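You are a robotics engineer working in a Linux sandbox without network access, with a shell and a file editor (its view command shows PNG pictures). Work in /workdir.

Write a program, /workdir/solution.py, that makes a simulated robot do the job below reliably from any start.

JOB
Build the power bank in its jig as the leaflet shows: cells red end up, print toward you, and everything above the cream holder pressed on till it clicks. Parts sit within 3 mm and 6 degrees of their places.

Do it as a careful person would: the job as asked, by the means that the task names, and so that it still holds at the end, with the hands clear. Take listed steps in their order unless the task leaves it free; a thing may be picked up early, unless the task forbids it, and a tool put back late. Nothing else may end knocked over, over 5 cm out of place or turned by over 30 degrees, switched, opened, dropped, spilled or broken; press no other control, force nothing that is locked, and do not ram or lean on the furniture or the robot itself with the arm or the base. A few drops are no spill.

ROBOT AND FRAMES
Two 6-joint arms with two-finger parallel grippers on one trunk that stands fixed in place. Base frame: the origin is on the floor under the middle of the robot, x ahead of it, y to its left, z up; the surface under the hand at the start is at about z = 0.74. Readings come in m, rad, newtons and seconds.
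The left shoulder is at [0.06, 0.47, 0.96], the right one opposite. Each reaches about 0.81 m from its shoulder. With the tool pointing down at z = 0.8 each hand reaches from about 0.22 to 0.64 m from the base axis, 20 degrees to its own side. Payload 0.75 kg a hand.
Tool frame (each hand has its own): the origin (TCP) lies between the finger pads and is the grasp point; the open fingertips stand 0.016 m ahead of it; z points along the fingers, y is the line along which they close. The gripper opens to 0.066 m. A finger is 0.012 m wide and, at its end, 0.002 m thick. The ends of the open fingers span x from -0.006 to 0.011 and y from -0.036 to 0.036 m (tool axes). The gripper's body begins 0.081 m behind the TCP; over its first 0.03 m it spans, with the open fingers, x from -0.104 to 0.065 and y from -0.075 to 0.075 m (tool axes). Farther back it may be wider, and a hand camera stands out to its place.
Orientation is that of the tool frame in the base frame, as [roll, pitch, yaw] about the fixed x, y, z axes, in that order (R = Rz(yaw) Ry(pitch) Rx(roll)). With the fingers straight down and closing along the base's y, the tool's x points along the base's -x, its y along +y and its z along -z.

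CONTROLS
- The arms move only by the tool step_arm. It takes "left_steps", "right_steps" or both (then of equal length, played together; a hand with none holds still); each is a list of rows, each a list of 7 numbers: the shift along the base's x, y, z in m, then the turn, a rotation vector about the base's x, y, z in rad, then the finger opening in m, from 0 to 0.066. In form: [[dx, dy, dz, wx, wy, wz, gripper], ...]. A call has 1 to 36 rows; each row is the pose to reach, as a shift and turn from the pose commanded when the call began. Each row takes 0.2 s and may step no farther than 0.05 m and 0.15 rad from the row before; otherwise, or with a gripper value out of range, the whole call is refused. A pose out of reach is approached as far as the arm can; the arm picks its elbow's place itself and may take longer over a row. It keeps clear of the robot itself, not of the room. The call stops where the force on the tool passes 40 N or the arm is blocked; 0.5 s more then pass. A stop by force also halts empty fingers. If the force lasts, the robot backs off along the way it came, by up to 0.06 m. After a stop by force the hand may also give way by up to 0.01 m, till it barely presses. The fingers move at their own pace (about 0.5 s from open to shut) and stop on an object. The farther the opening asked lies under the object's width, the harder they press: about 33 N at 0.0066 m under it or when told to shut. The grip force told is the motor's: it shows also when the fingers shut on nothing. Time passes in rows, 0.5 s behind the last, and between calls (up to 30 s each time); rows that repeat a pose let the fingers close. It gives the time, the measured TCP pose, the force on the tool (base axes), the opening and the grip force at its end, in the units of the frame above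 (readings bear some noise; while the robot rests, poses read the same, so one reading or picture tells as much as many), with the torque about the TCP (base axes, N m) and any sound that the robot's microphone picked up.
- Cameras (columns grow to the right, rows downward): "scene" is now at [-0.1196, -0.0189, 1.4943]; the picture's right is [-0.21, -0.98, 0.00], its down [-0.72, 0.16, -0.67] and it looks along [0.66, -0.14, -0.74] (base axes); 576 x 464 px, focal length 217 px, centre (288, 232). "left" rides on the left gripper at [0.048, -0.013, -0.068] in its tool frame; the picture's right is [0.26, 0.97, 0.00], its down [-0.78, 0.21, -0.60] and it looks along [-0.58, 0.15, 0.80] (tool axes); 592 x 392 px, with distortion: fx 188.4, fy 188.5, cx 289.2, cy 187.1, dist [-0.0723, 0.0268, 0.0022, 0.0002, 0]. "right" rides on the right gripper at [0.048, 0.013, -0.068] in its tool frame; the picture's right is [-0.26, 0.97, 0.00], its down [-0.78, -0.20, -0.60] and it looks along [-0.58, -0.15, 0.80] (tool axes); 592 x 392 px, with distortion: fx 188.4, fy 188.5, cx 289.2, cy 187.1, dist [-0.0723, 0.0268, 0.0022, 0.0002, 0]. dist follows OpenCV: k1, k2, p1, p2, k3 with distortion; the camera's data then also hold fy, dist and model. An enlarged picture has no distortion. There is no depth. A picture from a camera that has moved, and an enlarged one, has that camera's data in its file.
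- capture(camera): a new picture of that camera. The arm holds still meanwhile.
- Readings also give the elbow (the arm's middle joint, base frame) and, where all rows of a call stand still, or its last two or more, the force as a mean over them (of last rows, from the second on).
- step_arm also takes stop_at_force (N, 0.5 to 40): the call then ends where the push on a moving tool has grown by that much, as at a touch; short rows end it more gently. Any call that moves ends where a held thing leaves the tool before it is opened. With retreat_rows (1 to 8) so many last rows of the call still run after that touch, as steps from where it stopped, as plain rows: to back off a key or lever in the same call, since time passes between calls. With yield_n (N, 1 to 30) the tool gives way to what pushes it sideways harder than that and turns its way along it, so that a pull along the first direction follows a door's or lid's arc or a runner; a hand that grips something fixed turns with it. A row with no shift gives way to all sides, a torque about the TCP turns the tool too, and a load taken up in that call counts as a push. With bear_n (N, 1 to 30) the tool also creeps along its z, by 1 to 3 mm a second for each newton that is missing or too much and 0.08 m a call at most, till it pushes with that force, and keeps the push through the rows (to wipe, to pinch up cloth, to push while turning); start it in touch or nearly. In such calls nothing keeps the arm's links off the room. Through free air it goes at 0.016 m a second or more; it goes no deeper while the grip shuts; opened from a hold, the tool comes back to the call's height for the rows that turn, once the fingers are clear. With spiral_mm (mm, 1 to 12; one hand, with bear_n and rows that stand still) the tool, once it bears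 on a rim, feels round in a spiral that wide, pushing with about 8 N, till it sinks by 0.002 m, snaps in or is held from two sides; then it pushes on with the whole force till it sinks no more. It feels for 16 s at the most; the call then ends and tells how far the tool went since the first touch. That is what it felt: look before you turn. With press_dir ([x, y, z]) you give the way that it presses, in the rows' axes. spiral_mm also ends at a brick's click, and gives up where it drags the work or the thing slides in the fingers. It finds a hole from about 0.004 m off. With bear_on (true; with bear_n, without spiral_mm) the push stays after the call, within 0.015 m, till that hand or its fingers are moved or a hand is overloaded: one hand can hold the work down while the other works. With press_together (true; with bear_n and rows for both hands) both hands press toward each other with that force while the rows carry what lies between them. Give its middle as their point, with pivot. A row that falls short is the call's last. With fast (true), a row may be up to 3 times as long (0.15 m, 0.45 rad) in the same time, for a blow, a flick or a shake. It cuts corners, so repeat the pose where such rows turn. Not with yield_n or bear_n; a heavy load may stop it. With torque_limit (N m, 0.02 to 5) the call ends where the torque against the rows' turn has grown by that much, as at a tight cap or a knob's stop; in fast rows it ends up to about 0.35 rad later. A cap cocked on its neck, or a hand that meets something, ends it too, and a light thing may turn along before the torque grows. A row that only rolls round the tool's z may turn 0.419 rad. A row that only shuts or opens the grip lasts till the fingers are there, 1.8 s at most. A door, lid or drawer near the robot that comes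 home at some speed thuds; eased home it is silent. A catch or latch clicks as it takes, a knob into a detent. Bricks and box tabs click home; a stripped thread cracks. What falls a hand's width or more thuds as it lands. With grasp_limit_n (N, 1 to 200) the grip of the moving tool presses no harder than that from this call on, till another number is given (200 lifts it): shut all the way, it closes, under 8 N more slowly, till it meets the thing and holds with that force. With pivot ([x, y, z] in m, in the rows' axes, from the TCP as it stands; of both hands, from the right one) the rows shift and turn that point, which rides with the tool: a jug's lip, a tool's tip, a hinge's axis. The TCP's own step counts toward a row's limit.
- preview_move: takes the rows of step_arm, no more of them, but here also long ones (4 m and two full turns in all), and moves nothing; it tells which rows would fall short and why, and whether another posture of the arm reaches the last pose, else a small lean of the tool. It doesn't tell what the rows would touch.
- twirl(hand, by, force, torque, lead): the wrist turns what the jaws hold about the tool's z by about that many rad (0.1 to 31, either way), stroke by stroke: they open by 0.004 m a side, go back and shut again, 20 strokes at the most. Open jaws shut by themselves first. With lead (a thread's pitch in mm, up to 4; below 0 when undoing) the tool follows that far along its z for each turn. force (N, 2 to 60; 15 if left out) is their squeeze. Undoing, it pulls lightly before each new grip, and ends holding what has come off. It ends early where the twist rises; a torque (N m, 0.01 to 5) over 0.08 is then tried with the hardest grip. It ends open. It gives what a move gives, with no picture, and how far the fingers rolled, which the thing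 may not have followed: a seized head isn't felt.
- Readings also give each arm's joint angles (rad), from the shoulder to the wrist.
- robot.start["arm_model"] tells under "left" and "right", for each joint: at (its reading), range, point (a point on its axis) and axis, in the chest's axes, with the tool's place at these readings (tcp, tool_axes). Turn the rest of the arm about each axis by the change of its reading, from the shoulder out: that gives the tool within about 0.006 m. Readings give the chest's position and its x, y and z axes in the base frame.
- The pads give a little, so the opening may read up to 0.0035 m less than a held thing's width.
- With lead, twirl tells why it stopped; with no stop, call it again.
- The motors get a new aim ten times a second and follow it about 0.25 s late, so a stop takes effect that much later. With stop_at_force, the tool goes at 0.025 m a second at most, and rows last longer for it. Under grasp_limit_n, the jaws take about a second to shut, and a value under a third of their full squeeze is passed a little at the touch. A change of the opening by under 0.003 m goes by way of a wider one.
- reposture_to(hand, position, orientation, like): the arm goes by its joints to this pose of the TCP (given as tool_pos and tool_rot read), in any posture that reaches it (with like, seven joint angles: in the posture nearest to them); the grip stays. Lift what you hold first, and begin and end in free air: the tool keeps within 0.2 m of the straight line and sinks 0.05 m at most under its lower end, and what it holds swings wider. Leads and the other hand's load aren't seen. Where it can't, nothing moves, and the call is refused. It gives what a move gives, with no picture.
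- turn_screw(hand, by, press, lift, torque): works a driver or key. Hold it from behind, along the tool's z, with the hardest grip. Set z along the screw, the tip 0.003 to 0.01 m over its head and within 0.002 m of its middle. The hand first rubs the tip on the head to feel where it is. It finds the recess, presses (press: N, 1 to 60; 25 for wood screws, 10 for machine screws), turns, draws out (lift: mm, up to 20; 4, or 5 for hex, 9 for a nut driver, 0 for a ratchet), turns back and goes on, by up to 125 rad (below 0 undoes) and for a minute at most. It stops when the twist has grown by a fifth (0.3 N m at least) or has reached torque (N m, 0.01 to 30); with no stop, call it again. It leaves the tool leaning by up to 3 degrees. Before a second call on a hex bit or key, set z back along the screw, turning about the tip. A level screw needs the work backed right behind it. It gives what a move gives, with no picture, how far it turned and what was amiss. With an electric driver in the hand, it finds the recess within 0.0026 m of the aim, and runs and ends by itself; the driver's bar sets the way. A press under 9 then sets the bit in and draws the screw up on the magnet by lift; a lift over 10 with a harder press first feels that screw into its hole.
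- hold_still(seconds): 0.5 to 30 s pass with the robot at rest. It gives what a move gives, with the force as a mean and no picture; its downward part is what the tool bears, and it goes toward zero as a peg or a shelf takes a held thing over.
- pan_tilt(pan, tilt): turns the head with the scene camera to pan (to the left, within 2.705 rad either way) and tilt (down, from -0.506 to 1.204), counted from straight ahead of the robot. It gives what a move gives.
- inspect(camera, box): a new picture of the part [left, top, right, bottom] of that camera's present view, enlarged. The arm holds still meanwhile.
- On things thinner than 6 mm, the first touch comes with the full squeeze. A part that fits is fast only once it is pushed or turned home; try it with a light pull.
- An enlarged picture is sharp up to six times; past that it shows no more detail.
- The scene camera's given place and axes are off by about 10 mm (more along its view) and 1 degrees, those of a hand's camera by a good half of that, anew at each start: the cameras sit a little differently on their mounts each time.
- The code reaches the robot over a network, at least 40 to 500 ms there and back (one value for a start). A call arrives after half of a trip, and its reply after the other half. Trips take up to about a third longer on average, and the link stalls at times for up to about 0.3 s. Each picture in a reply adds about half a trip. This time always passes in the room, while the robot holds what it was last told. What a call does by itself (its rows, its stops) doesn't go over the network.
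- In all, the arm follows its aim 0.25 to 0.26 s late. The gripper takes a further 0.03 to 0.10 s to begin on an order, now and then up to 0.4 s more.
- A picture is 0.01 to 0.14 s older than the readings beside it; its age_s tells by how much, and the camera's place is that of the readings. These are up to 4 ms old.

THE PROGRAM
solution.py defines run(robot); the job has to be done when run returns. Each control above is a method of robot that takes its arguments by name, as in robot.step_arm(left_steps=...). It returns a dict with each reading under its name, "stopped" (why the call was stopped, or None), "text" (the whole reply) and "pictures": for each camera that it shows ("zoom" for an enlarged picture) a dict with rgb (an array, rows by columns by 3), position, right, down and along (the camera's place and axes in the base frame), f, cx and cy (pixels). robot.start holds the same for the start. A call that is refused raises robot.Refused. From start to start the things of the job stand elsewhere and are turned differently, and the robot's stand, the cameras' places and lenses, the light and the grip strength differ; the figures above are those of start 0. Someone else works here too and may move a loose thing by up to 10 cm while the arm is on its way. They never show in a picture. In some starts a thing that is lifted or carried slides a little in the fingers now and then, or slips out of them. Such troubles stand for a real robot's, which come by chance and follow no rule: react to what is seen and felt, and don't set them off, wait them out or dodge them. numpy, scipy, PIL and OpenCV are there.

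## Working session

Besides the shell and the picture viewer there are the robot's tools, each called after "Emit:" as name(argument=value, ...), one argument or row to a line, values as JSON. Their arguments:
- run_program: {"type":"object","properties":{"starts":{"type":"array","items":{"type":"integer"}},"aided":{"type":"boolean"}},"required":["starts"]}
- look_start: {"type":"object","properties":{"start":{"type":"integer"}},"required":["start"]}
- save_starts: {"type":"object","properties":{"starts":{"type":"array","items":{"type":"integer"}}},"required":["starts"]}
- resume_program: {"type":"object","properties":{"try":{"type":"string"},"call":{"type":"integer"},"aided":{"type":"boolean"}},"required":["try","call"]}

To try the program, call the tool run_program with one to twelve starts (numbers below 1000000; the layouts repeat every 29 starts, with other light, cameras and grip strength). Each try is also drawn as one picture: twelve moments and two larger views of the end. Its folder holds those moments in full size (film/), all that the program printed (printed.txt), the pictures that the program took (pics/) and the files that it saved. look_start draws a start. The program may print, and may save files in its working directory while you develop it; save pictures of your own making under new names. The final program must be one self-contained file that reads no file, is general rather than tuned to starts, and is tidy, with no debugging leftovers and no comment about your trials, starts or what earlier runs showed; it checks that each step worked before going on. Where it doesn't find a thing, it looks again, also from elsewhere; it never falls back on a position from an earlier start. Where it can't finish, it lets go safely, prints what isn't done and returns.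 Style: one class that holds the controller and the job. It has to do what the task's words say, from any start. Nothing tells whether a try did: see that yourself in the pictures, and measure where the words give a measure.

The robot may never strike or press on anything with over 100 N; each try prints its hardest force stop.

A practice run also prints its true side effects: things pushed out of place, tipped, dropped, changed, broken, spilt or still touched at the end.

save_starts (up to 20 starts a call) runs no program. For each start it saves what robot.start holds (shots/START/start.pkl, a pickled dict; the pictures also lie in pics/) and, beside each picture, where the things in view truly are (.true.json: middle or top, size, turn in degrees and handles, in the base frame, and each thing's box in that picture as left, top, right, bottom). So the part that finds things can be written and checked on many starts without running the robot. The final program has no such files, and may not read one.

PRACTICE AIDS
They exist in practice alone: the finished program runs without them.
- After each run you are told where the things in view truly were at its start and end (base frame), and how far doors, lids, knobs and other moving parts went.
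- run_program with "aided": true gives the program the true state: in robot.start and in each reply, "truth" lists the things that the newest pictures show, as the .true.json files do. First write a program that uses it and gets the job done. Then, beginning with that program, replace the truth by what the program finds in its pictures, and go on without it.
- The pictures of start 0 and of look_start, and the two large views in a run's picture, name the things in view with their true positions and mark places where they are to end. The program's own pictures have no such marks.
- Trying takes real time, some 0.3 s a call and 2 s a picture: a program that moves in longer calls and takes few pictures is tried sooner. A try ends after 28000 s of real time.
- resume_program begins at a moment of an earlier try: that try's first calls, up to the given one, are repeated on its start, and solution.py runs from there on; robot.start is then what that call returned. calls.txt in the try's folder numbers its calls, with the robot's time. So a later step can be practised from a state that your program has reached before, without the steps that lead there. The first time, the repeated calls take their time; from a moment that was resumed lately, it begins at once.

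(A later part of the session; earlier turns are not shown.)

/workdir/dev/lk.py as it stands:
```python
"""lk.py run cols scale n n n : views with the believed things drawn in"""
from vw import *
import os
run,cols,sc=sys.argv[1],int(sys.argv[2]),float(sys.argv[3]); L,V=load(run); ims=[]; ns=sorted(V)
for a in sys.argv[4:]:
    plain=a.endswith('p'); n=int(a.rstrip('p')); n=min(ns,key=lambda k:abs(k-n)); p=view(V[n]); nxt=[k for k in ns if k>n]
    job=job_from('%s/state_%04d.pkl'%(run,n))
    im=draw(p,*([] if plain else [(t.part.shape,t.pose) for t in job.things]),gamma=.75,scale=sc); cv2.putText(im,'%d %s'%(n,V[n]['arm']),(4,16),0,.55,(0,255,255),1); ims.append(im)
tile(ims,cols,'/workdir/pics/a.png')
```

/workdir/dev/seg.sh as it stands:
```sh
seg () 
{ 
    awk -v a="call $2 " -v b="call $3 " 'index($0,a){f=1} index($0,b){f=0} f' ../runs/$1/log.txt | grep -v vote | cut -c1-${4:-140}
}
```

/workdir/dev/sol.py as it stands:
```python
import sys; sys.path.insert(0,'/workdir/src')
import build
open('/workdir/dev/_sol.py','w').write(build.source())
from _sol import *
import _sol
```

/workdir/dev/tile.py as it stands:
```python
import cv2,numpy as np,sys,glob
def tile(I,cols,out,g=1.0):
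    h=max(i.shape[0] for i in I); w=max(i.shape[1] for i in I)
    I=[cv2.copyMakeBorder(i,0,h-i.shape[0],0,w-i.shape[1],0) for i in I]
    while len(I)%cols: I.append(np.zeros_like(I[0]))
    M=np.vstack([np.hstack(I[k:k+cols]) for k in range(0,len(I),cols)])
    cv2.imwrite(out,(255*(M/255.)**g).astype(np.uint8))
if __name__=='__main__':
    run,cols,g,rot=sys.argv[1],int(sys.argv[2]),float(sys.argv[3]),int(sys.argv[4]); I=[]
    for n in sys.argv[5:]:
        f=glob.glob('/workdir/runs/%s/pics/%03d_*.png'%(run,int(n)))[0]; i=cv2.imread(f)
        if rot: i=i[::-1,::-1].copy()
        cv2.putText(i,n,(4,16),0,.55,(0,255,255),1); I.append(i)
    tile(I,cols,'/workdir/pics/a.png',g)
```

View /workdir/pics/a.png

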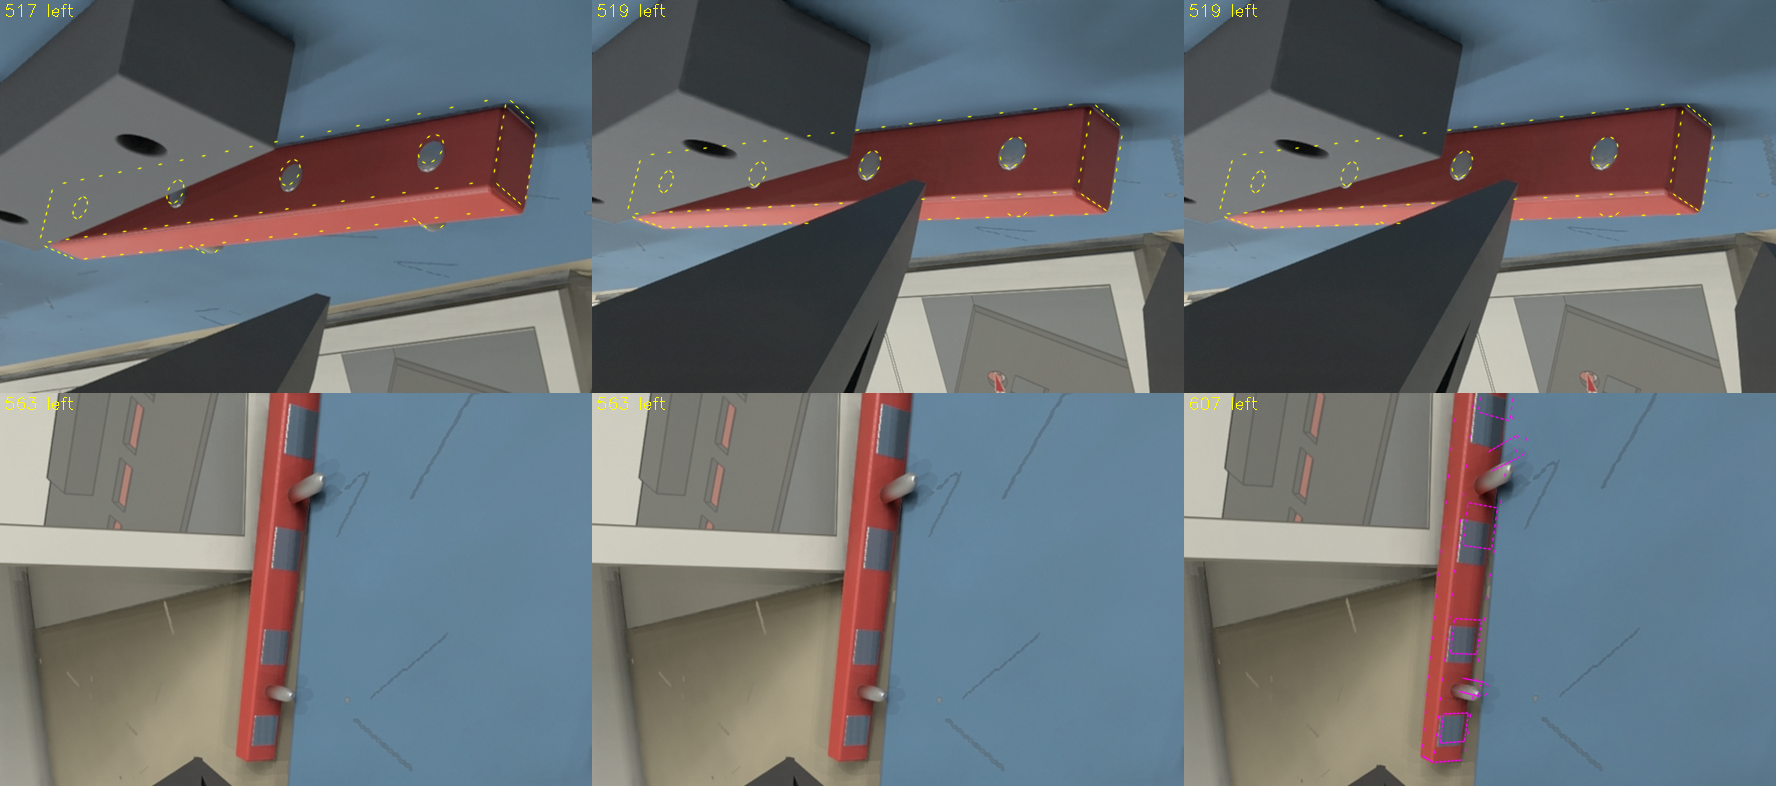

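```bash
cd /workdir/dev; . ./seg.sh; seg 039_start24 1207 1511 150 | grep -v "stack\|thing"; cat hist.py
```

```text
== plug [ 3.  0. 84.] call 1207 real 2273 owed 0 try 0
   examined plug 1.46 [ -0.1  -1.    0.7 -10.1 -37.9  -7.4] tilt 3
  chart [2.4 6.9]
  start 2.6 right [ 0.     0.707 15.793] 0.016
   1217 far 0.92/58 [-0.   0.4 -0.5] [-80.  42. -11.] sd [0.3 0.3 1.1] [7. 7. 8.]
   1219 near 0.90/58 [-0.1 -0.3  0.1] [-0.  2. -1.] sd [0.2 0.3 0.7] [7. 5. 7.]
   1221 at  [ 0.7 -0.   1. ] [ 1. -1.  1.] 
   opening 14.7 for 16.0
   1224 in hand 0.85/47 [-0.1 -0.5  0.7] [33. -4. 19.] sd [0.2 0.3 0.8] [9. 7. 9.]
  move right seat 1.8
   lowest 0.0 [2.5 2.7 3.  3.2 3.5 3.7 4.  4.2 4.5]
   alight 1237 0.7 [-0.3  0.7  3.9] [0.3 0.8 1.9]
    F 2.0 [-0.2 -0.2 -1.7] [0.7, -1.2, 7.0]
  SOUND 1239 heard snap
    F 4.0 [ 0.  -1.2 -5.3] [1.1, -1.2, 6.5]
   jab 1240 [-0.5  0.2  0.8] [-26.  16.  -9.]
   seated 0.95 [  0.2  -0.2   1.   -9.6  14.  -13.9]
== plug [-37.   0.  84.] call 1243 real 2334 owed 0 try 0
   examined plug 1.09 [-0.2 -0.4 -0.  -5.  -1.2 -5.6] tilt 2
  chart [3.7 8.3]
  start 10.6 right [-0.     2.883 20.494] 0.016
   1255 far 0.91/59 [1.8 0.8 2.4] [-1.  1. -4.] sd [0.8 0.6 0.3] [ 8.  9. 24.]
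   1257 near 0.86/67 [ 0.3  0.1 -0.1] [ 0.  2. -6.] sd [0.6 0.4 0.2] [ 6.  7. 22.]
   1258 at  [-0.  -1.3  0.2] [-7. -1. -1.] 
   opening 14.9 for 16.0
   1261 in hand 0.73/53 [-0.9  1.8  0.8] [12. -3. 54.] sd [0.7 0.5 0.2] [23. 27. 31.]
  move right seat 4.2
   lowest 0.0 [4.5 4.8 5.  5.3 5.5 5.8 6.  6.3 6.5]
   alight 1285 2.5 [-1.1  1.2  6.1] [-0.8  1.4  6.1]
    F 2.0 [0.  0.1 0.1] [4.1, 4.5, 9.2]
    F 4.0 [0.4 0.1 0.4] [5.1, 4.9, 12.1]
    F 6.0 [ 0.3 -0.7  0.2] [-2.7, -4.0, 16.3]
    F 8.0 [-0.4 -2.  -0.6] [0.2, 1.2, 18.2]
    F 10.0 [-1.2 -5.6 -3.1] [-10.0, -9.3, 21.5]
    F 12.0 [-2.3 -9.2 -8. ] [-5.4, -2.4, 22.3]
   jab 1292 [-5.3 10.1  1.4] [-81.  87. -45.]
   seated 0.80 [ -1.7  -1.3  -1.5 161.3  15.5  21.7]
   press plug [-38.  -5. 102.] tilt 41 roll 0
   alight 1310 1.0 [0.1 1.1 5.4] [-0.2  1.5  1. ]
    F 1.1 [ 0.3 -0.5 -1.1] [-7.6, -6.6, 1.8]
    F 2.2 [ 0.4 -0.2 -1.3] [3.5, 2.4, 4.4]
    F 3.3 [ 0.4 -0.4 -1.4] [-4.9, -3.6, 4.7]
    F 4.3 [ 0.5 -0.2 -1.5] [2.8, 2.1, 6.6]
    F 5.4 [ 0.5 -0.2 -1.5] [12.2, 8.7, 7.6]
    F 6.5 [ 0.7 -1.  -1.5] [0.4, -1.2, 6.7]
   seated 0.86 [ -2.7 -10.8  -0.8  37.1  25.1 -32.4]
   seated 0.67 [ -1.4   0.1  -2.9  44.  129.7  49.3]
   press plug [-36.  -1. 100.] tilt 49 roll 0
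   alight 1330 0.7 [-0.8  0.4  6.7] [-0.1 -0.   0.5]
    F 1.3 [-0.1 -0.  -0.1] [-2.9, -2.7, 4.5]
    F 2.7 [-0.1 -0.1 -0.2] [-4.9, -6.1, 6.5]
    F 4.0 [ 0.   0.  -0.3] [0.1, -1.4, 7.8]
    F 5.3 [ 0.1 -0.1 -0.3] [2.6, 1.2, 8.5]
    F 6.7 [-0.1 -1.  -0.4] [0.2, -1.2, 8.4]
    F 8.0 [ 0.  -1.  -0.5] [9.5, 6.8, 11.9]
   seated 0.79 [ -2.1 -11.   -1.2  71.   19.9 -30.2]
   seated 0.66 [ -0.5  -1.9  -3.1  38.5 120.3  26.8]
   press plug [-35.  -3. 100.] tilt 41 roll 0
   alight 1351 0.6 [-0.7  0.2  5.4] [-0.5  0.4  1. ]
    F 1.8 [ 0.4 -0.2 -1.7] [2.0, 0.9, 2.0]
    F 3.6 [ 1.3  0.3 -2.2] [-0.8, -0.5, 4.7]
    F 5.3 [ 4.   1.2 -3.7] [-6.1, -5.6, 6.3]
    F 7.1 [ 4.4  1.1 -3.9] [-7.5, -7.0, 6.9]
    F 8.9 [ 4.7  1.1 -3.8] [1.1, -1.0, 9.6]
    F 10.7 [ 5.   1.1 -4. ] [-5.4, -5.1, 10.7]
   seated 0.75 [ -5.3  -3.8  -3.9 -32.2  19.9  -8.4]
   seated 0.34 [0. 0. 0. 0. 0. 0.]
Snag: the plug is not in its seat.
== plug [-37.   0.  84.] call 1368 real 2500 owed 1 try 1
   examined plug 0.80 [ 2.4 -8.2 -0.7 43.1 25.6  9.4] tilt 3
  chart [3.7 8.3]
  start 10.3 right [-0.068  2.949 22.078] 0.016
   1377 far 0.87/33 [ 1.1 -3.2  0.1] [30.  8.  8.] sd [0.6 1.1 1.2] [22. 26. 22.]
   1379 near 0.83/37 [-0.3 -0.5  1.8] [-5. -8.  2.] sd [0.5 0.7 0.8] [14. 25. 20.]
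   1384 at  [-0.5  0.2  1.2] [-1. -3.  1.] 
   opening 15.0 for 16.0
   1387 in hand 0.63/53 [ 2.7  4.4 -3.4] [-178.   32. -116.] sd [0.5 0.5 1. ] [10. 23. 16.]
  move right seat 1.1
   lowest 0.0 [2.5 2.8 3.  3.3 3.5 3.8 4.  4.3 4.5]
   alight 1402 0.9 [-0.6  0.1  2.9] [-0.7  0.1 -0.8]
    F 2.0 [ 0.5 -0.6 -2.8] [-3.2, -3.3, 3.7]
    F 4.0 [ 0.5 -0.6 -2.7] [-1.9, -2.9, 6.9]
    F 6.0 [ 0.3 -0.6 -2.5] [-3.1, -4.3, 9.1]
    F 8.0 [ 0.6 -0.8 -2.3] [0.5, -0.2, 9.3]
    F 10.0 [ 0.7 -0.8 -2.2] [6.4, 6.4, 10.4]
    F 12.0 [ 0.5 -1.5 -2.5] [-1.4, -2.5, 14.4]
   jab 1409 [-0.5  1.3  1.9] [-45.  59. -32.]
   seated 0.80 [ -0.7   1.    1.   -0.4 -19.9  20.5]
   press plug [-38.   1. 105.] tilt 41 roll 0
   alight 1425 0.9 [-0.7  0.1  4.2] [ 0.5 -0.7 -0.7]
    F 1.1 [ 0.4 -1.1 -0.7] [-10.9, -8.4, 3.7]
    F 2.2 [ 0.4 -0.8 -0.7] [-5.6, -4.3, 5.4]
    F 3.3 [ 0.9 -2.  -1.5] [-8.6, -6.1, 7.2]
    F 4.4 [ 1.5 -3.1 -3.5] [-14.1, -10.0, 7.8]
    F 5.5 [ 1.4 -3.2 -3.7] [-2.8, -1.4, 9.2]
    F 6.6 [ 1.4 -3.1 -3.8] [-12.5, -9.0, 9.6]
   seated 0.75 [-0.3  0.4  0.9  8.6 -6.5  9.6]
   press plug [-37.   0. 105.] tilt 41 roll 0
   alight 1448 1.2 [0.1 1.4 5.9] [ 0.5 -0.4 -0.2]
    F 1.3 [-0.2 -0.2 -0.1] [-6.2, -4.4, 3.0]
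    F 2.6 [ 0.3 -1.4 -0.8] [-5.4, -5.6, 3.2]
    F 3.8 [ 0.3 -1.4 -1. ] [-6.3, -6.4, 5.4]
    F 5.1 [ 1.  -3.7 -3.9] [-7.4, -4.9, 6.9]
    F 6.4 [ 0.9 -3.5 -3.9] [0.5, -0.5, 9.1]
    F 7.7 [ 0.9 -3.5 -4. ] [-9.6, -8.3, 9.8]
   seated 0.71 [ -0.6   0.3   1.3  12.1  -4.7 -23. ]
   press plug [-38.   0. 105.] tilt 49 roll 0
   alight 1469 0.5 [-0.7  0.8  5.4] [-0.6 -0.3 -0.7]
    F 1.7 [ 0.5 -0.9 -1. ] [-0.3, 0.3, 6.0]
    F 3.3 [ 0.7 -1.7 -1.7] [0.7, 0.0, 9.7]
    F 5.0 [ 1.4 -4.  -4.1] [-6.2, -4.3, 10.4]
    F 6.6 [ 1.5 -4.  -4.2] [-4.3, -3.7, 11.6]
    F 8.3 [ 1.6 -4.2 -4.1] [-4.6, -2.7, 12.3]
    F 9.9 [ 2.  -5.4 -5.4] [-8.3, -7.5, 13.0]
   seated 0.66 [ -3.8  -2.7   0.8 -68.3 249.5  50.3]
   seated 0.35 [0.  0.  0.6 0.  0.  0. ]
Snag: the plug is not in its seat.
== plug [-37.   0.  84.] call 1486 real 2634 owed 1 try 2
   examined plug 0.65 [   4.2    3.6    3.1  247.5 -219.5  -40.4] tilt 10
  chart [3.7 8.3]
  start 4.4 right [-0.     2.933 20.58 ] 0.016
   1494 far 0.79/42 [-1.8 -0.  -1.4] [171. 108. -99.] sd [0.9 1.2 1. ] [28. 35. 33.]
   1496 near 0.65/37 [-0.9  0.9 -1.3] [ 4. 19. 15.] sd [0.6 0.9 0.5] [26. 23. 25.]
   1503 at  [-5.4 -3.5  3.4] [19. -7. 15.] 
   opening 0.1 for 16.0
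Snag: the fingers missed the plug.
from vw import *
import sys
def hist(run,name,a,b):
    L,V=load(run); last=None
    for e in L:
        if not a<=e['n']<=b: continue
        s=[(tuple(int(round(x*1e3)) for x in t['centre']),int(t['yaw']),t['tilt'],[int(round(x*1e3)) for x in t['foot_top_z']]) for t in e.get('truth',[]) or [] if any(n in t['name'] for n in name) and abs(t['centre'][0]-.622)<.06 and abs(t['centre'][1]+.065)<.1]
        if s!=last or e.get('heard'): print(e['n'],e['call'][:7],s,e.get('heard') or '')
        last=s
if __name__=='__main__': hist(sys.argv[1],sys.argv[2].split(','),int(sys.argv[3]),int(sys.argv[4]))
```

```bash
cd /workdir/dev; ./py hist.py 039_start24 plug 1200 1620 | cut -c1-200 | head -80; grep -n "SOUND" ../runs/039_start24/log.txt
```

```text
1200 step_ar [] 
1204 step_ar [] snap
1227 repostu [((624, -64, 893), -91, 2, [882, 903])] 
1228 step_ar [((623, -65, 860), -90, 2, [849, 870])] 
1229 repostu [((623, -66, 859), -91, 2, [848, 869])] 
1230 step_ar [((623, -67, 858), -91, 2, [848, 869])] 
1231 inspect [] 
1239 step_ar [] snap
1272 inspect [((622, -68, 843), -91, 2, [833, 853])] 
1275 step_ar [((623, -68, 843), -91, 2, [833, 853])] 
1276 step_ar [((623, -68, 843), -91, 1, [833, 853])] 
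1294 inspect [] 
1297 inspect [((623, -68, 843), -91, 1, [833, 853])] 
1335 step_ar [((622, -68, 843), -91, 1, [833, 853])] 
1369 inspect [] 
1377 inspect [((622, -68, 843), -91, 1, [833, 853])] 
1387 inspect [] 
1392 inspect [((622, -68, 843), -91, 1, [833, 853])] 
1411 inspect [] 
1414 inspect [((622, -68, 843), -91, 1, [833, 853])] 
1429 step_ar [((623, -68, 843), -91, 1, [833, 853])] 
1452 step_ar [((624, -68, 843), -91, 1, [833, 853])] 
1454 step_ar [((624, -67, 843), -91, 1, [833, 853])] 
1455 step_ar [((624, -68, 843), -91, 1, [833, 853])] 
1471 step_ar [((624, -67, 843), -91, 1, [833, 853])] 
1476 step_ar [((624, -68, 843), -91, 1, [833, 853])] 
1487 inspect [] 
1491 inspect [((624, -68, 843), -91, 1, [833, 853])] 
1512 inspect [] 
1516 inspect [((624, -68, 843), -91, 1, [833, 853])] 
1527 inspect [] 
1532 inspect [((624, -68, 843), -91, 1, [833, 853])] 
1541 step_ar [((623, -68, 843), -91, 1, [833, 853])] 
1545 inspect [] 
1548 inspect [((623, -68, 843), -91, 1, [833, 853])] 
361:  SOUND 576 heard snap
500:  SOUND 834 heard snap
549:  SOUND 914 heard snap
592:  SOUND 982 heard snap
594:  SOUND 984 heard pop
602:  SOUND 996 heard snap
636:  SOUND 1051 heard snap
676:  SOUND 1121 heard snap
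732:  SOUND 1204 heard snap
756:  SOUND 1239 heard snap
1169:  SOUND 1980 heard snap
1176:  SOUND 1984 heard thud
1261:  SOUND 2163 heard pop
1377:  SOUND 2413 heard snap
1380:  SOUND 2415 heard pop
```

```bash
cd /workdir/dev; ls ../runs/039_start24/v1{2[5-9],3[0-4],40,41}*.png | xargs -n1 basename | tr '\n' ' '; ./py lk.py 039_start24 4 .75 1250 1257 1261 1272 1273 1294 1297p 1300p 1318p 1321p 1392 1411p
```

```text
v1251.png v1255.png v1257.png v1261.png v1272.png v1273.png v1293.png v1294.png v1297.png v1302.png v1319.png v1322.png v1326.png v1339.png v1342.png v1346.png v1410.png v1411.png v1414.png v1418.png ls: cannot access '../runs/039_start24/v140*.png': No such file or directory
```

View /workdir/pics/a.png

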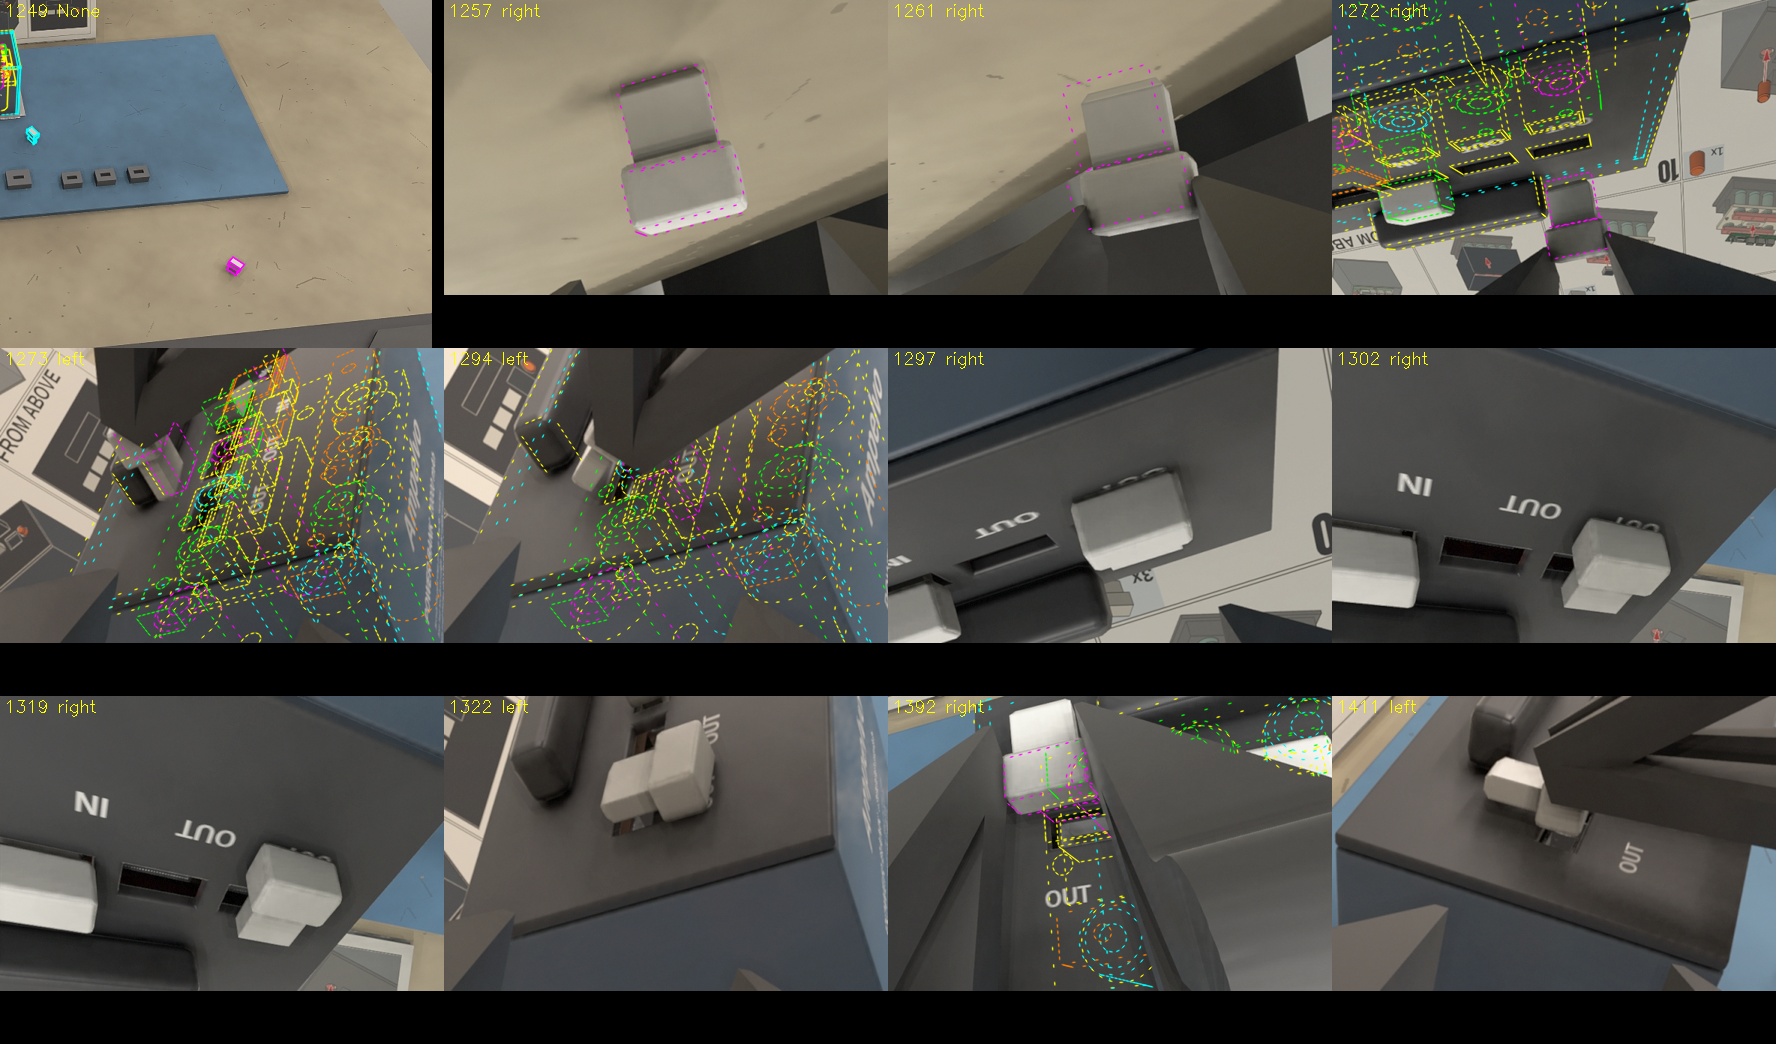

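```bash
cd /workdir/dev; . ./seg.sh; seg 039_start24 1243 1368 150 | sed -n 8,32p; grep -h "alight" ../runs/03[89]_start*/log.txt | awk '{gsub(/[\[\]]/," "); if ($NF>3) print}' | head -40; cat vw.py | head -60
```

```text
   opening 14.9 for 16.0
   1261 in hand 0.73/53 [-0.9  1.8  0.8] [12. -3. 54.] sd [0.7 0.5 0.2] [23. 27. 31.]
  move right seat 4.2
   lowest 0.0 [4.5 4.8 5.  5.3 5.5 5.8 6.  6.3 6.5]
REFUSED reposture_to it found no way there; nothing moved
REFUSED reposture_to it found no way there; nothing moved
   1272 stack right 0.72/256 [-0.1 -0.5  0.7] [-0. -1.  4.] sd [0.2 0.4 0.1] [3. 2. 3.]
   1272   thing 0.63/53 [0.6 0.9 0.9] [ 8. -8. -1.] sd [0.2 0.7 0.2] [14. 10. 15.]
   1273 stack left 0.63/269 [-0.7 -0.2 -0.5] [ 2. -5.  4.] sd [0.6 0.3 0.2] [2. 3. 2.]
   1273   thing 0.45/50 [ 0.1  2.4 -0.4] [ 9. -0. -3.] sd [0.2 0.2 0.1] [11.  9. 14.]
   alight 1285 2.5 [-1.1  1.2  6.1] [-0.8  1.4  6.1]
    F 2.0 [0.  0.1 0.1] [4.1, 4.5, 9.2]
    F 4.0 [0.4 0.1 0.4] [5.1, 4.9, 12.1]
    F 6.0 [ 0.3 -0.7  0.2] [-2.7, -4.0, 16.3]
    F 8.0 [-0.4 -2.  -0.6] [0.2, 1.2, 18.2]
    F 10.0 [-1.2 -5.6 -3.1] [-10.0, -9.3, 21.5]
    F 12.0 [-2.3 -9.2 -8. ] [-5.4, -2.4, 22.3]
   jab 1292 [-5.3 10.1  1.4] [-81.  87. -45.]
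   1293 stack right 0.77/117 [-0.5  1.1  0.6] [ 0.  1. -1.] sd [0.2 0.5 0.1] [3. 2. 3.]
   1293   thing 0.75/34 [1.9 0.1 1.7] [ -4. -49.  18.] sd [0.6 1.4 0.4] [59. 19. 79.]
   1294 stack left 0.74/145 [-0.9  0.5  0.3] [ 0.  1. -1.] sd [0.6 0.5 0.3] [3. 3. 3.]
   1294   thing 0.21/15 [-0.3 -1.2  0.4] [30.  7. 34.] sd [0.5 0.8 0.2] [52. 17. 62.]
   1297 stack right 0.70/142 [ 0.3 -0.  -0.9] [-1. -0. -2.] sd [0.2 0.4 0.1] [2. 2. 2.]
   1297   thing 0.80/34 [-1.7 -1.3 -2.7] [161.  16.  22.] sd [0.5 1.8 0.5] [17. 18. 33.]
   seated 0.80 [ -1.7  -1.3  -1.5 161.3  15.5  21.7]
   alight 1216 8.5   1.   5.6 15.2   -0.4  5.3 15.2 
   alight 1282 8.1   0.4  5.2 15.5   -0.7  5.1 15.4 
   alight 1436 7.4  -1.8  4.2 15.5   -2.   4.3 15.4 
   alight 1527 7.2  -0.4  3.5  9.    -0.6  3.1  8.9 
   alight 1551 10.3  1.8 4.4 8.7   0.9 4.1 9.  
   alight 1575 8.0  -3.4  2.3  9.3   -2.6  2.9  9.  
   alight 1599 5.7  -1.3  2.7  8.5   -0.3  3.8  8.3 
   alight 1865 0.4  -0.3  0.4  3.8   -0.3  1.   3.5 
   alight 1889 0.8  -0.8  0.5  4.1   -0.7  1.5  3.8 
   alight 1910 0.8  -0.5  0.8  4.8   -1.8  1.8  3.3 
   alight 1934 1.5  -0.5 -0.2  4.4   -1.6  1.1  3.5 
   alight 1953 0.8  -0.3  0.7  3.2   -0.2  1.7  3.3 
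   alight 920 0.3  -0.4  0.5  4.4   -1.8  2.8  3.4 
   alight 1113 0.7  -0.1  0.4  4.1   -0.7  1.6  4.5 
   alight 1311 1.0  -1.   0.2  3.7    0.5 -0.   3.2 
   alight 958 1.0  0.2 1.  3.8   0.9 0.3 3.5 
   alight 1294 0.6  -0.7  0.3  4.4   -1.6  1.3  3.7 
   alight 1048 4.1  -2.2  1.   5.5   -1.9  1.5  5.6 
   alight 1210 3.8  -1.4  1.7  6.5   -1.9  2.1  4.9 
   alight 1234 4.0  0.5 1.7 8.2   -0.2  2.6  7.8 
   alight 592 3.0   0.9 -0.5  1.3   -0.9 -0.8  3.3 
   alight 727 2.6  -0.9  2.4  9.2   -1.1  2.1  9.  
   alight 1285 2.5  -1.1  1.2  6.1   -0.8  1.4  6.1 
   alight 2043 0.8  -1.   0.8  5.8   -1.   2.4  3.6 
   alight 1303 0.9  0.8 0.6 3.6   0.8 0.8 3.1 
   alight 681 0.7  0.6 0.3 6.3   1.6 3.2 5.2 
   alight 726 0.9  0.9 0.4 7.    1.1 1.4 4.8 
from sol import *
import pickle
from tile import tile
np.set_printoptions(linewidth=220,suppress=True,precision=2)
KIND={p.name:p for p in PARTS}
def load(run):
    L,V=pickle.load(open('/workdir/runs/%s/log.pkl'%run,'rb')); return L,{v['n']:dict(v,run=run) for v in V}
def view(v):
    rgb=cv2.imread('/workdir/runs/%s/v%04d.png'%(v['run'],v['n']))[...,::-1]; m=v['pose']
    p=picture(dict(rgb=rgb,f=v['f'],cx=v['centre'][0],cy=v['centre'][1],right=m[:3,0],down=m[:3,1],along=m[:3,2],position=m[:3,3])); p.blockers=v['blockers']; return p
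def draw(pic,*bodies,gamma=1.0,scale=1):
    im=(255*(pic.rgb[...,::-1]/255.)**gamma).astype(np.uint8); im=cv2.resize(im,None,fx=scale,fy=scale,interpolation=cv2.INTER_CUBIC)
    cols=[(0,255,255),(255,0,255),(0,255,0),(255,255,0),(0,128,255)]
    for k,(b,m) in enumerate(bodies):
        o=outline(b,m,pic)
        for p,n in zip(o.pixels,o.normals):
            t=np.array([n[1],-n[0]])*1.5; p=(p+.5)*scale-.5
            cv2.line(im,tuple(((p-t)*16).astype(int)),tuple(((p+t)*16).astype(int)),cols[k%5],1,cv2.LINE_AA,4)
    return im
def job_from(path):
    job=PowerBankBuilder.__new__(PowerBankBuilder); job.__dict__.update(pickle.load(open('/workdir/runs/'+path,'rb')))
    for t in job.things: t.part=KIND[t.part]
    return job
def full_view(run,V,n):
    """a stored picture as look() gave it, and the job at that time"""
    job=job_from('%s/state_%04d.pkl'%(run,n)); p=view(V[n]); arm=next((a for a in job.arms if a.name==V[n]['arm']),None)
    p.hands=[b for a in job.arms for b in job.arm_solids(a)[:1 if a is arm else 3]]; p.name=V[n]['arm'] or 'scene'; p.n=n
    return p,job
```

```bash
cd /workdir/dev; . ./seg.sh; seg 039_start27 776 1011 150 | grep -v "stack\|REFUSED" | sed -n 12,90p
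```

```text
   801 far 0.72/100 [-2.6 -2.8  1.1] [-14.  -3.  23.] sd [0.6 0.2 0.2] [3. 6. 4.]
   803 near 0.68/100 [-0.4 -0.4  0.2] [ 1. -0.  5.] sd [0.4 0.2 0.2] [2. 5. 3.]
   807 at  [-0.7  0.1  0.1] [ 3. -1. -2.] 
   opening 8.0 for 8.0
   811 in hand 0.75/80 [-1.4  2.2 -0. ] [-55. -27. -24.] sd [0.5 0.6 0.3] [ 3.  7. 10.]
  move right pass 15.3
   815 in hand 0.79/80 [3.2 2.1 2. ] [-44.  65.  -3.] sd [0.3 0.8 0.4] [ 4.  6. 12.]
   818 far 0.83/239 [2.6 1.2 4. ] [-41.  63.  26.] sd [0.2 0.1 0.3] [4. 4. 3.]
   820 near 0.87/212 [-0.2  0.3  0.2] [2. 4. 0.] sd [0.1 0.1 0.2] [3. 3. 2.]
   824 at  [-0.3 -0.4 -0.9] [-4.  4. -1.] 
   opening 55.0 for 55.0
   828 in hand 0.80/188 [-0.5 -0.7  0.1] [ 1. -6.  6.] sd [0.1 0.1 0.2] [4. 4. 3.]
  move left seat 11.3
   lowest 0.0 [3.9 4.2 4.6 5.  5.4 5.7 6.1 6.5 6.9]
   837   thing 0.80/188 [ 0.2 -0.   0.2] [-1. -3.  0.] sd [0.7 0.7 0.7] [7. 5. 5.]
   838   thing 0.77/136 [-1.   0.1  0.8] [-1. -1.  1.] sd [0.4 0.2 0.3] [4. 4. 3.]
   peck 843 [0. 0.] 1.5 [-1.6  1.1 10.1] [1.  2.7 3.1] [-3.  2.  1.] [10.4, -13.5, -3.5]
   845   thing 0.80/185 [ 0.6 -1.3  1.1] [-57.  -3.  -2.] sd [0.7 0.2 0.7] [6. 5. 3.]
   846   thing 0.81/125 [-1.   0.1  0. ] [ 2. -5.  1.] sd [0.4 0.1 0.3] [4. 4. 2.]
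   peck 853 [0. 0.] 0.9 [-1.3  0.1  9.2] [1.2 0.8 5.4] [-1. -2.  1.] [9.3, -12.2, -3.7]
   peck 858 [ 0.  -0.2] 0.3 [-1.9 -0.3 10.4] [ 0.5 -0.8  5.3] [-4.  2.  1.] [7.6, -9.2, -4.3]
   860   thing 0.75/182 [ 0.4 -0.5  1. ] [-42.  -8.  -4.] sd [0.8 0.2 0.8] [ 7. 13.  4.]
   861   thing 0.67/113 [-1.6 -0.2  0.1] [ -4. -13.  -1.] sd [0.4 0.2 0.3] [4. 5. 3.]
   peck 863 [0.2 0. ] 1.0 [-1.3 -0.6 10.9] [2.  0.1 3.1] [-1.  1.  2.] [1.7, -2.9, 4.5]
   peck 872 [0. 0.] 1.5 [-2.1 -0.7  7.2] [ 1.9 -0.5  2.9] [-6.  2. -0.] [0.9, -1.7, 4.7]
   peck 881 [0.  0.8] 0.9 [-1.8  0.1 10.2] [1.7 0.4 3. ] [-5. -1.  2.] [0.9, -2.1, 4.1]
   883   thing 0.80/180 [ 4.7 -1.4  4. ] [-103.    5.    2.] sd [1.  0.2 1.1] [6. 6. 4.]
   884   thing 0.72/108 [-1.9 -0.1 -0.2] [-1. -3.  0.] sd [0.5 0.2 0.4] [4. 4. 3.]
   peck 888 [0. 1.] 1.0 [-1.2  1.3 10.8] [1.2 2.8 7.3] [ 4. -7. -1.] [1.2, -1.7, 4.4]
   peck 894 [0. 1.] 1.1 [-1.3  1.4 11. ] [0.8 2.2 6.9] [-1. -8.  3.] [1.4, -1.4, 4.5]
   peck 897 [-0.2 -1.5] 0.9 [-2.6 -1.6  8.6] [ 1.4 -1.9  8.2] [ 5. -3. -2.] [1.0, -2.1, 4.4]
   899   thing 0.83/182 [2.2 0.1 1.2] [ 1. -5. -0.] sd [0.5 0.3 0.6] [5. 5. 4.]
   900   thing 0.77/106 [-0.2 -0.1  0.4] [-3.  3.  1.] sd [0.4 0.2 0.5] [4. 4. 3.]
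   peck 903 [0.  0.8] 0.4 [-2.   0.7  9.8] [1.8 1.9 4. ] [ 0. -1.  2.] [-0.8, 0.6, 5.5]
   peck 907 [0.2 0.2] 0.7 [-1.8  0.1 10.3] [1.8 1.9 3.8] [-4. -2.  6.] [1.5, -2.7, 3.7]
   peck 912 [0.2 0. ] 0.7 [-1.4  0.1 11.4] [1.4 1.5 3.7] [-1. -1.  1.] [2.0, -2.9, 3.6]
Snag: the lid does not enter its seat.
Snag: there is no place to set down the lid.
Snag: there is no place to set down the lid.
Snag: there is no place to set down the lid.
== lid [ 0.  0. 87.] call 918 real 1764 owed 1 try 1
   examined lid 0.78 [-0.  -0.6  0.3 -3.6  4.2 -3.1] tilt 78
  chart [17.9 11.2]
  move left pass 25.3
   930 in hand 0.78/189 [0.7 0.3 0.1] [-5.  2.  8.] sd [0.1 0.1 0.2] [4. 4. 3.]
   933 far 0.67/152 [3.5 0.5 2.7] [ -6.  -1. -20.] sd [0.5 0.2 0.2] [2. 3. 4.]
   935 near 0.64/140 [-0.   0.1 -0. ] [ 2. -0. -1.] sd [0.4 0.2 0.2] [2. 3. 4.]
   936 at  [ 0.1 -0.3  0.7] [-0.  5.  1.] 
   opening 7.7 for 8.0
   940 in hand 0.74/127 [ 2.5  0.8 -0.9] [-4. 50.  9.] sd [0.6 0.2 0.1] [3. 6. 6.]
  move right pass 16.1
   944 in hand 0.70/135 [-0.9 -1.   3.6] [  7. -21.  -8.] sd [0.6 0.2 0.1] [3. 4. 9.]
   947 far 0.86/239 [-0.2  0.7 -0.7] [  7.  14. -11.] sd [0.1 0.1 0.3] [4. 4. 3.]
   949 near 0.86/210 [-0.2  0.2  0.1] [ 1.  1. -1.] sd [0.1 0.1 0.2] [4. 4. 2.]
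   950 at  [ 0.6 -0.   1.1] [-1. -3. -0.] 
   opening 54.8 for 55.0
   954 in hand 0.81/189 [ 0.5 -0.1  0.4] [ 7. -5. -3.] sd [0.1 0.1 0.2] [4. 4. 2.]
  move left seat 9.5
   lowest 0.0 [ 8.3  8.6  9.   9.4  9.8 10.1 10.5 10.9 11.3]
   962   thing 0.82/189 [0.2 0.1 0.2] [ 0. -2. -0.] sd [0.7 0.7 0.7] [6. 6. 5.]
   963   thing 0.79/113 [-0.3  0.1  0.7] [ 3. -2. -1.] sd [0.4 0.3 0.3] [3. 4. 3.]
   peck 968 [0. 0.] 2.3 [-2.3  1.6  7.7] [1.8 1.8 3.1] [-0.  0. -1.] [10.5, -12.9, -2.8]
   970   thing 0.81/185 [ 0.3 -0.9  1. ] [-42.   6.   2.] sd [0.7 0.7 0.7] [6. 6. 5.]
   971   thing 0.77/91 [-0.3  0.2  0.2] [ 0. -3. -3.] sd [0.5 0.3 0.3] [4. 4. 4.]
   peck 976 [0. 0.] 1.0 [-2.3 -0.2  7.9] [ 1.  -0.3  3.5] [-5.  0. -1.] [8.3, -7.6, -3.1]
   peck 980 [0.  0.2] 0.9 [-2.2 -0.1  8.6] [1.9 0.4 3.4] [-8.  0.  3.] [10.6, -11.2, -4.0]
   982   thing 0.79/181 [ 0.7 -1.1  1.2] [-57.  -5.   1.] sd [0.7 0.7 0.7] [7. 6. 5.]
   983   thing 0.75/81 [-0.5  0.3  0.6] [-9. -6. -3.] sd [0.5 0.3 0.3] [4. 4. 4.]
   peck 988 [0.  0.5] 1.2 [-1.7 -0.2 12. ] [0.2 1.9 0.6] [-8.  7.  3.] [10.8, -12.9, -5.2]
   sunk [0.7 2.1 1.5] [ 1. -2.  3.] [7.1, -7.2, -2.2]
   992   thing 0.75/211 [ 0.4 -0.1  0.4] [-0.  1.  6.] sd [0.4 0.3 0.6] [7. 5. 4.]
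   seated 0.75 [ 0.4 -0.1  1.2 -0.2  0.8  6.2]
   press lid [-4. -9. 96.] tilt 41 roll 0
  SOUND 1001 heard snap
   alight 1002 0.8 [0.8 0.2 6.1] [-0.3 -0.2  2.8]
    F 3.0 [-0.1 -0.1 -0.1] [-6.4, 6.1, 5.0]
    F 6.0 [-0.3 -0.2 -0.3] [6.1, -5.1, 8.4]
    F 9.0 [-0.6 -0.8 -0.4] [-1.5, 0.5, 11.0]
    F 12.0 [-0.7 -0.8 -0.4] [0.3, 0.5, 13.8]
```

```bash
cd /workdir/dev; . ./seg.sh; seg 039_start27 1011 1232 150 | grep -v "stack\|REFUSED\|  F " | cut -c1-130
```

```text
== button [42.  0. 85.] call 1011 real 1895 owed 0 try 0
   examined button 1.70 [-0.6  0.1  0.3 -6.1 11.9 10.3] tilt 3
  chart [9.2 9.9]
  start 9.6 right [-1.366 -0.366  8.586] 0.01
   1021 far 0.91/35 [ 0.1 -0.6 -0.5] [-48.  22.  -2.] sd [0.5 0.2 1.4] [10. 16. 39.]
   1023 near 0.93/36 [ 0.1 -0.   0. ] [-4.  1. -2.] sd [0.3 0.2 1. ] [ 8. 11. 37.]
   1024 at  [ 0.4 -0.3  0.2] [ 4.  3. -5.] 
   opening 8.4 for 10.0
   1027 in hand 0.97/17 [ 1.  -0.5 -0.2] [ 5. 17.  9.] sd [0.3 0.2 1. ] [17. 13. 37.]
  move right rest 20.9
   1031 down  [-1.6  0.3  2.5] [-2.  7.  0.] 
  start 14.5 right [-0.224 -0.06   9.   ] 0.01
   1036 far 0.82/36 [-0.6 -3.3  1.2] [ 10. -20.  10.] sd [1.  0.5 0.8] [36. 27.  9.]
   1038 near 0.84/36 [ 0.3 -0.1  0. ] [ 3. -5. -0.] sd [0.8 0.4 0.6] [34. 24.  7.]
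   1039 at  [ 0.8 -0.3  0. ] [-5.  1. -5.] 
   opening 9.3 for 10.0
   1042 in hand 0.82/23 [-0.8 -0.5 -0.6] [ 6. 28.  9.] sd [0.8 0.4 0.5] [36. 27. 13.]
  move right seat 16.6
   lowest 0.005 [-2.4 -1.9 -2.  -1.8 -1.6 -1.5 -1.4 -1.1 -0.4]
   1046   thing 0.75/26 [ 0.  -0.4 -0.1] [-4.  1. -1.] sd [0.3 0.2 0.6] [11. 11. 15.]
   peck 1048 [0. 0.] 0.9 [-1.5  0.4 15.8] [ 0.8 -0.1  8.4] [-16. -14.   0.] [8.5, 3.5, -2.3]
   1050   thing 0.83/23 [ 0.3 -0.1 -0.2] [-4.  0. -0.] sd [0.3 0.2 0.6] [11. 10. 15.]
   peck 1055 [ 0.  -0.5] 2.1 [-2.9  0.6 12.1] [ 1.8 -0.7  8. ] [-13.  -7.   1.] [8.6, 5.5, -1.0]
   peck 1061 [0.2 0.8] 2.1 [-1.  -0.9 13.6] [ 1.2 -0.4  7.7] [-18.  -6.   1.] [9.7, 6.1, -2.3]
   1065   thing 0.95/26 [-0.  -0.2 -0.1] [ 2. -2.  0.] sd [0.3 0.2 0.6] [ 9. 10. 15.]
   1066   thing 0.68/26 [-0.7  0.3 -1.7] [-4. -3.  0.] sd [0.2 0.1 0.2] [ 9. 10. 15.]
   peck 1068 [0.  0.8] 0.9 [-1.9  1.4 14.5] [1.  0.6 6.6] [-14. -10.  -2.] [11.7, 6.7, -2.7]
   sunk [0.8 0.6 6.8] [ 4.  1. -2.] [11.1, 7.5, -4.9]
   peck 1072 [0.  0.5] 0.2 [-1.8  0.6 14.7] [1.4 0.1 6.6] [-14.  -9.   1.] [11.3, 5.5, -2.1]
   sunk [1.1 0.1 6.9] [ 2.  6. -1.] [12.1, 7.3, -4.7]
   peck 1076 [ 0.  -1.2] 0.3 [-1.7 -1.3 14.4] [ 0.9 -0.3  6.3] [-19.  -9.   2.] [12.0, 7.5, -3.2]
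   sunk [ 0.5 -0.5  6.7] [ 1.  2. -1.] [12.2, 6.7, -3.4]
Snag: the button does not enter its seat.
   1086 down  [-0.6 -1.6  2.2] [-7.  4.  3.] 
== button [42.  0. 85.] call 1089 real 2026 owed 1 try 1
   examined button 1.75 [   -8.     -4.8    -1.   1253.6 -2132.5 -1920.9] tilt 90
  chart [9.2 9.9]
  start 17.4 right [0.017 0.432 9.482] 0.01
   1099 far 0.82/28 [-1.6 -1.2  0.5] [ -1.   1. -12.] sd [0.2 0.1 1.5] [39. 36. 10.]
   1101 near 0.83/29 [0.  0.1 0.3] [ 2. -2. -0.] sd [0.2 0.1 1. ] [38. 35.  8.]
   1103 at  [0.1 0.6 1. ] [-0. -0.  2.] 
   opening 9.0 for 10.0
   1106 in hand 0.75/24 [ 0.1 -0.2 -1.2] [ 5. 39. -7.] sd [0.3 0.1 0.9] [46. 43. 23.]
  move right rest 18.3
   1110 down  [-0.1  1.7 -0.5] [7. 4. 1.] 
  start 15.0 right [0.    0.232 9.   ] 0.01
   1115 far 0.86/36 [-3.5 -0.7  1. ] [-13. -44.  -6.] sd [1.1 0.4 0.9] [38. 23.  9.]
   1117 near 0.87/36 [ 0.1 -0.   0.1] [-1. -6. -2.] sd [0.8 0.3 0.6] [38. 19.  7.]
   1120 at  [-0.4  1.1 -0.3] [ 6.  1. -0.] 
   opening 9.0 for 10.0
   1123 in hand 0.74/21 [-2.  -0.5 -1.8] [ 6. -4.  6.] sd [0.8 0.4 0.5] [41. 21. 14.]
  move right seat 15.2
   lowest 0.005 [-2.3 -2.1 -2.  -1.8 -1.6 -1.6 -1.5 -0.9 -0.3]
   1127   thing 0.97/21 [ 0.3 -0.3 -0. ] [ 2. -1.  0.] sd [0.3 0.2 0.6] [10. 11. 15.]
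   peck 1132 [0. 0.] 0.8 [-2.1 -0.3 12.9] [ 1.3 -0.2  7.7] [-13. -12.   3.] [8.6, 5.4, -2.5]
   1134   thing 0.77/25 [ 0.1 -0.5 -0. ] [-4.  1. -1.] sd [0.3 0.2 0.6] [11. 11. 15.]
   peck 1139 [0.  0.2] 1.5 [-2.3 -0.2 10.8] [ 1.1 -0.3  7.8] [-11. -10.   6.] [10.1, 6.9, -3.4]
   peck 1143 [0.  0.5] 0.4 [-1.8  0.3 13.3] [ 1.6 -0.7  7.8] [-11. -10.   2.] [8.9, 5.1, -1.2]
   1147   thing 0.78/23 [-0.2 -0.1  0.1] [-1.  0. -0.] sd [0.3 0.2 0.6] [12. 10. 15.]
   1148   thing 0.81/23 [-0.7  0.1 -1.5] [-6. -3.  0.] sd [0.2 0.1 0.2] [10. 10. 15.]
   peck 1153 [0.  0.8] 0.5 [-2.1  0.5 13.9] [ 1.  -0.4  6.7] [ -9. -16.  -0.] [12.0, 7.8, -4.8]
   sunk [1.3 0.1 8.3] [8. 1. 1.] [12.1, 8.5, -5.5]
   peck 1159 [0.2 0.8] 0.8 [-1.3  0.3 13.2] [1.3 0.2 6.9] [-11. -13.   6.] [10.2, 7.4, -4.2]
   peck 1163 [0. 1.] 0.7 [-2.2  1.3 13.1] [1.  0.3 6.8] [-11. -14.   2.] [11.7, 7.1, -4.6]
Snag: the button does not enter its seat.
   1171 down  [-0.5  1.   2. ] [-1.  1. -3.] 
== button [42.  0. 85.] call 1174 real 2146 owed 1 try 2
   examined button 1.75 [   -6.1    -4.6    -1.     14.8    26.9 -3122.8] tilt 89
  chart [9.2 9.9]
  start 17.2 right [0.015 0.432 9.457] 0.01
   1184 far 0.83/28 [-1.4 -1.2  0.5] [ 0. -1.  3.] sd [0.2 0.1 1.5] [39. 37. 10.]
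   1186 near 0.86/35 [-0.2 -0.1  0.3] [-5.  9.  1.] sd [0.2 0.1 1. ] [36. 26.  7.]
   1191 at  [-1.5  1.2  2.5] [ 1.  2. -2.] 
   opening 8.9 for 10.0
   1194 in hand 0.84/26 [-0.3 -0.4 -1.6] [13. 32. -6.] sd [0.2 0.1 0.9] [41. 32. 21.]
  move right seat 9.4
   lowest 0.005 [-1.7 -2.1 -2.5 -1.9 -1.5 -0.9 -0.3  0.3  1. ]
   1198   thing 0.76/32 [-0.2 -0.2  0. ] [-3. -0.  0.] sd [0.6 0.4 0.2] [13. 12. 15.]
   peck 1200 [0. 0.] 0.9 [-1.9 -0.6 15.2] [ 2.5 -0.6 10. ] [-12.  -1.  -0.] [2.5, 2.8, 4.6]
   1202   thing 0.88/25 [-0.1 -0.   0.2] [-1.  1. -0.] sd [0.6 0.4 0.2] [13. 12. 15.]
   peck 1207 [0.  0.2] 1.7 [-1.1 -0.7 16.5] [1.5 0.4 5.2] [-20. -12.   5.] [-1.1, -2.1, 5.0]
   sunk [1.4 0.5 5.1] [-4.  5.  2.] [2.4, 0.2, 3.4]
   1211   thing 0.86/7 [-0.2 -0.2 -2. ] [ 9. -7. -0.] sd [0.6 0.5 0.2] [27. 28. 30.]
   seated 0.86 [-0.2 -0.2  0.6  9.1 -6.7 -0. ]
   press button [ 42.  -0. 100.] tilt 57 roll 0
   alight 1223 1.0 [-0.7 -0.3  5.6] [-0.3 -0.2  1. ]
  SOUND 1229 heard snap
   1232   thing 0.70/18 [-0.2 -0.  -1. ] [12. -2. -0.] sd [0.3 0.6 0.3] [26. 23. 30.]
   seated 0.70 [-0.2 -0.  -1.  11.8 -2.2 -0.1]
```

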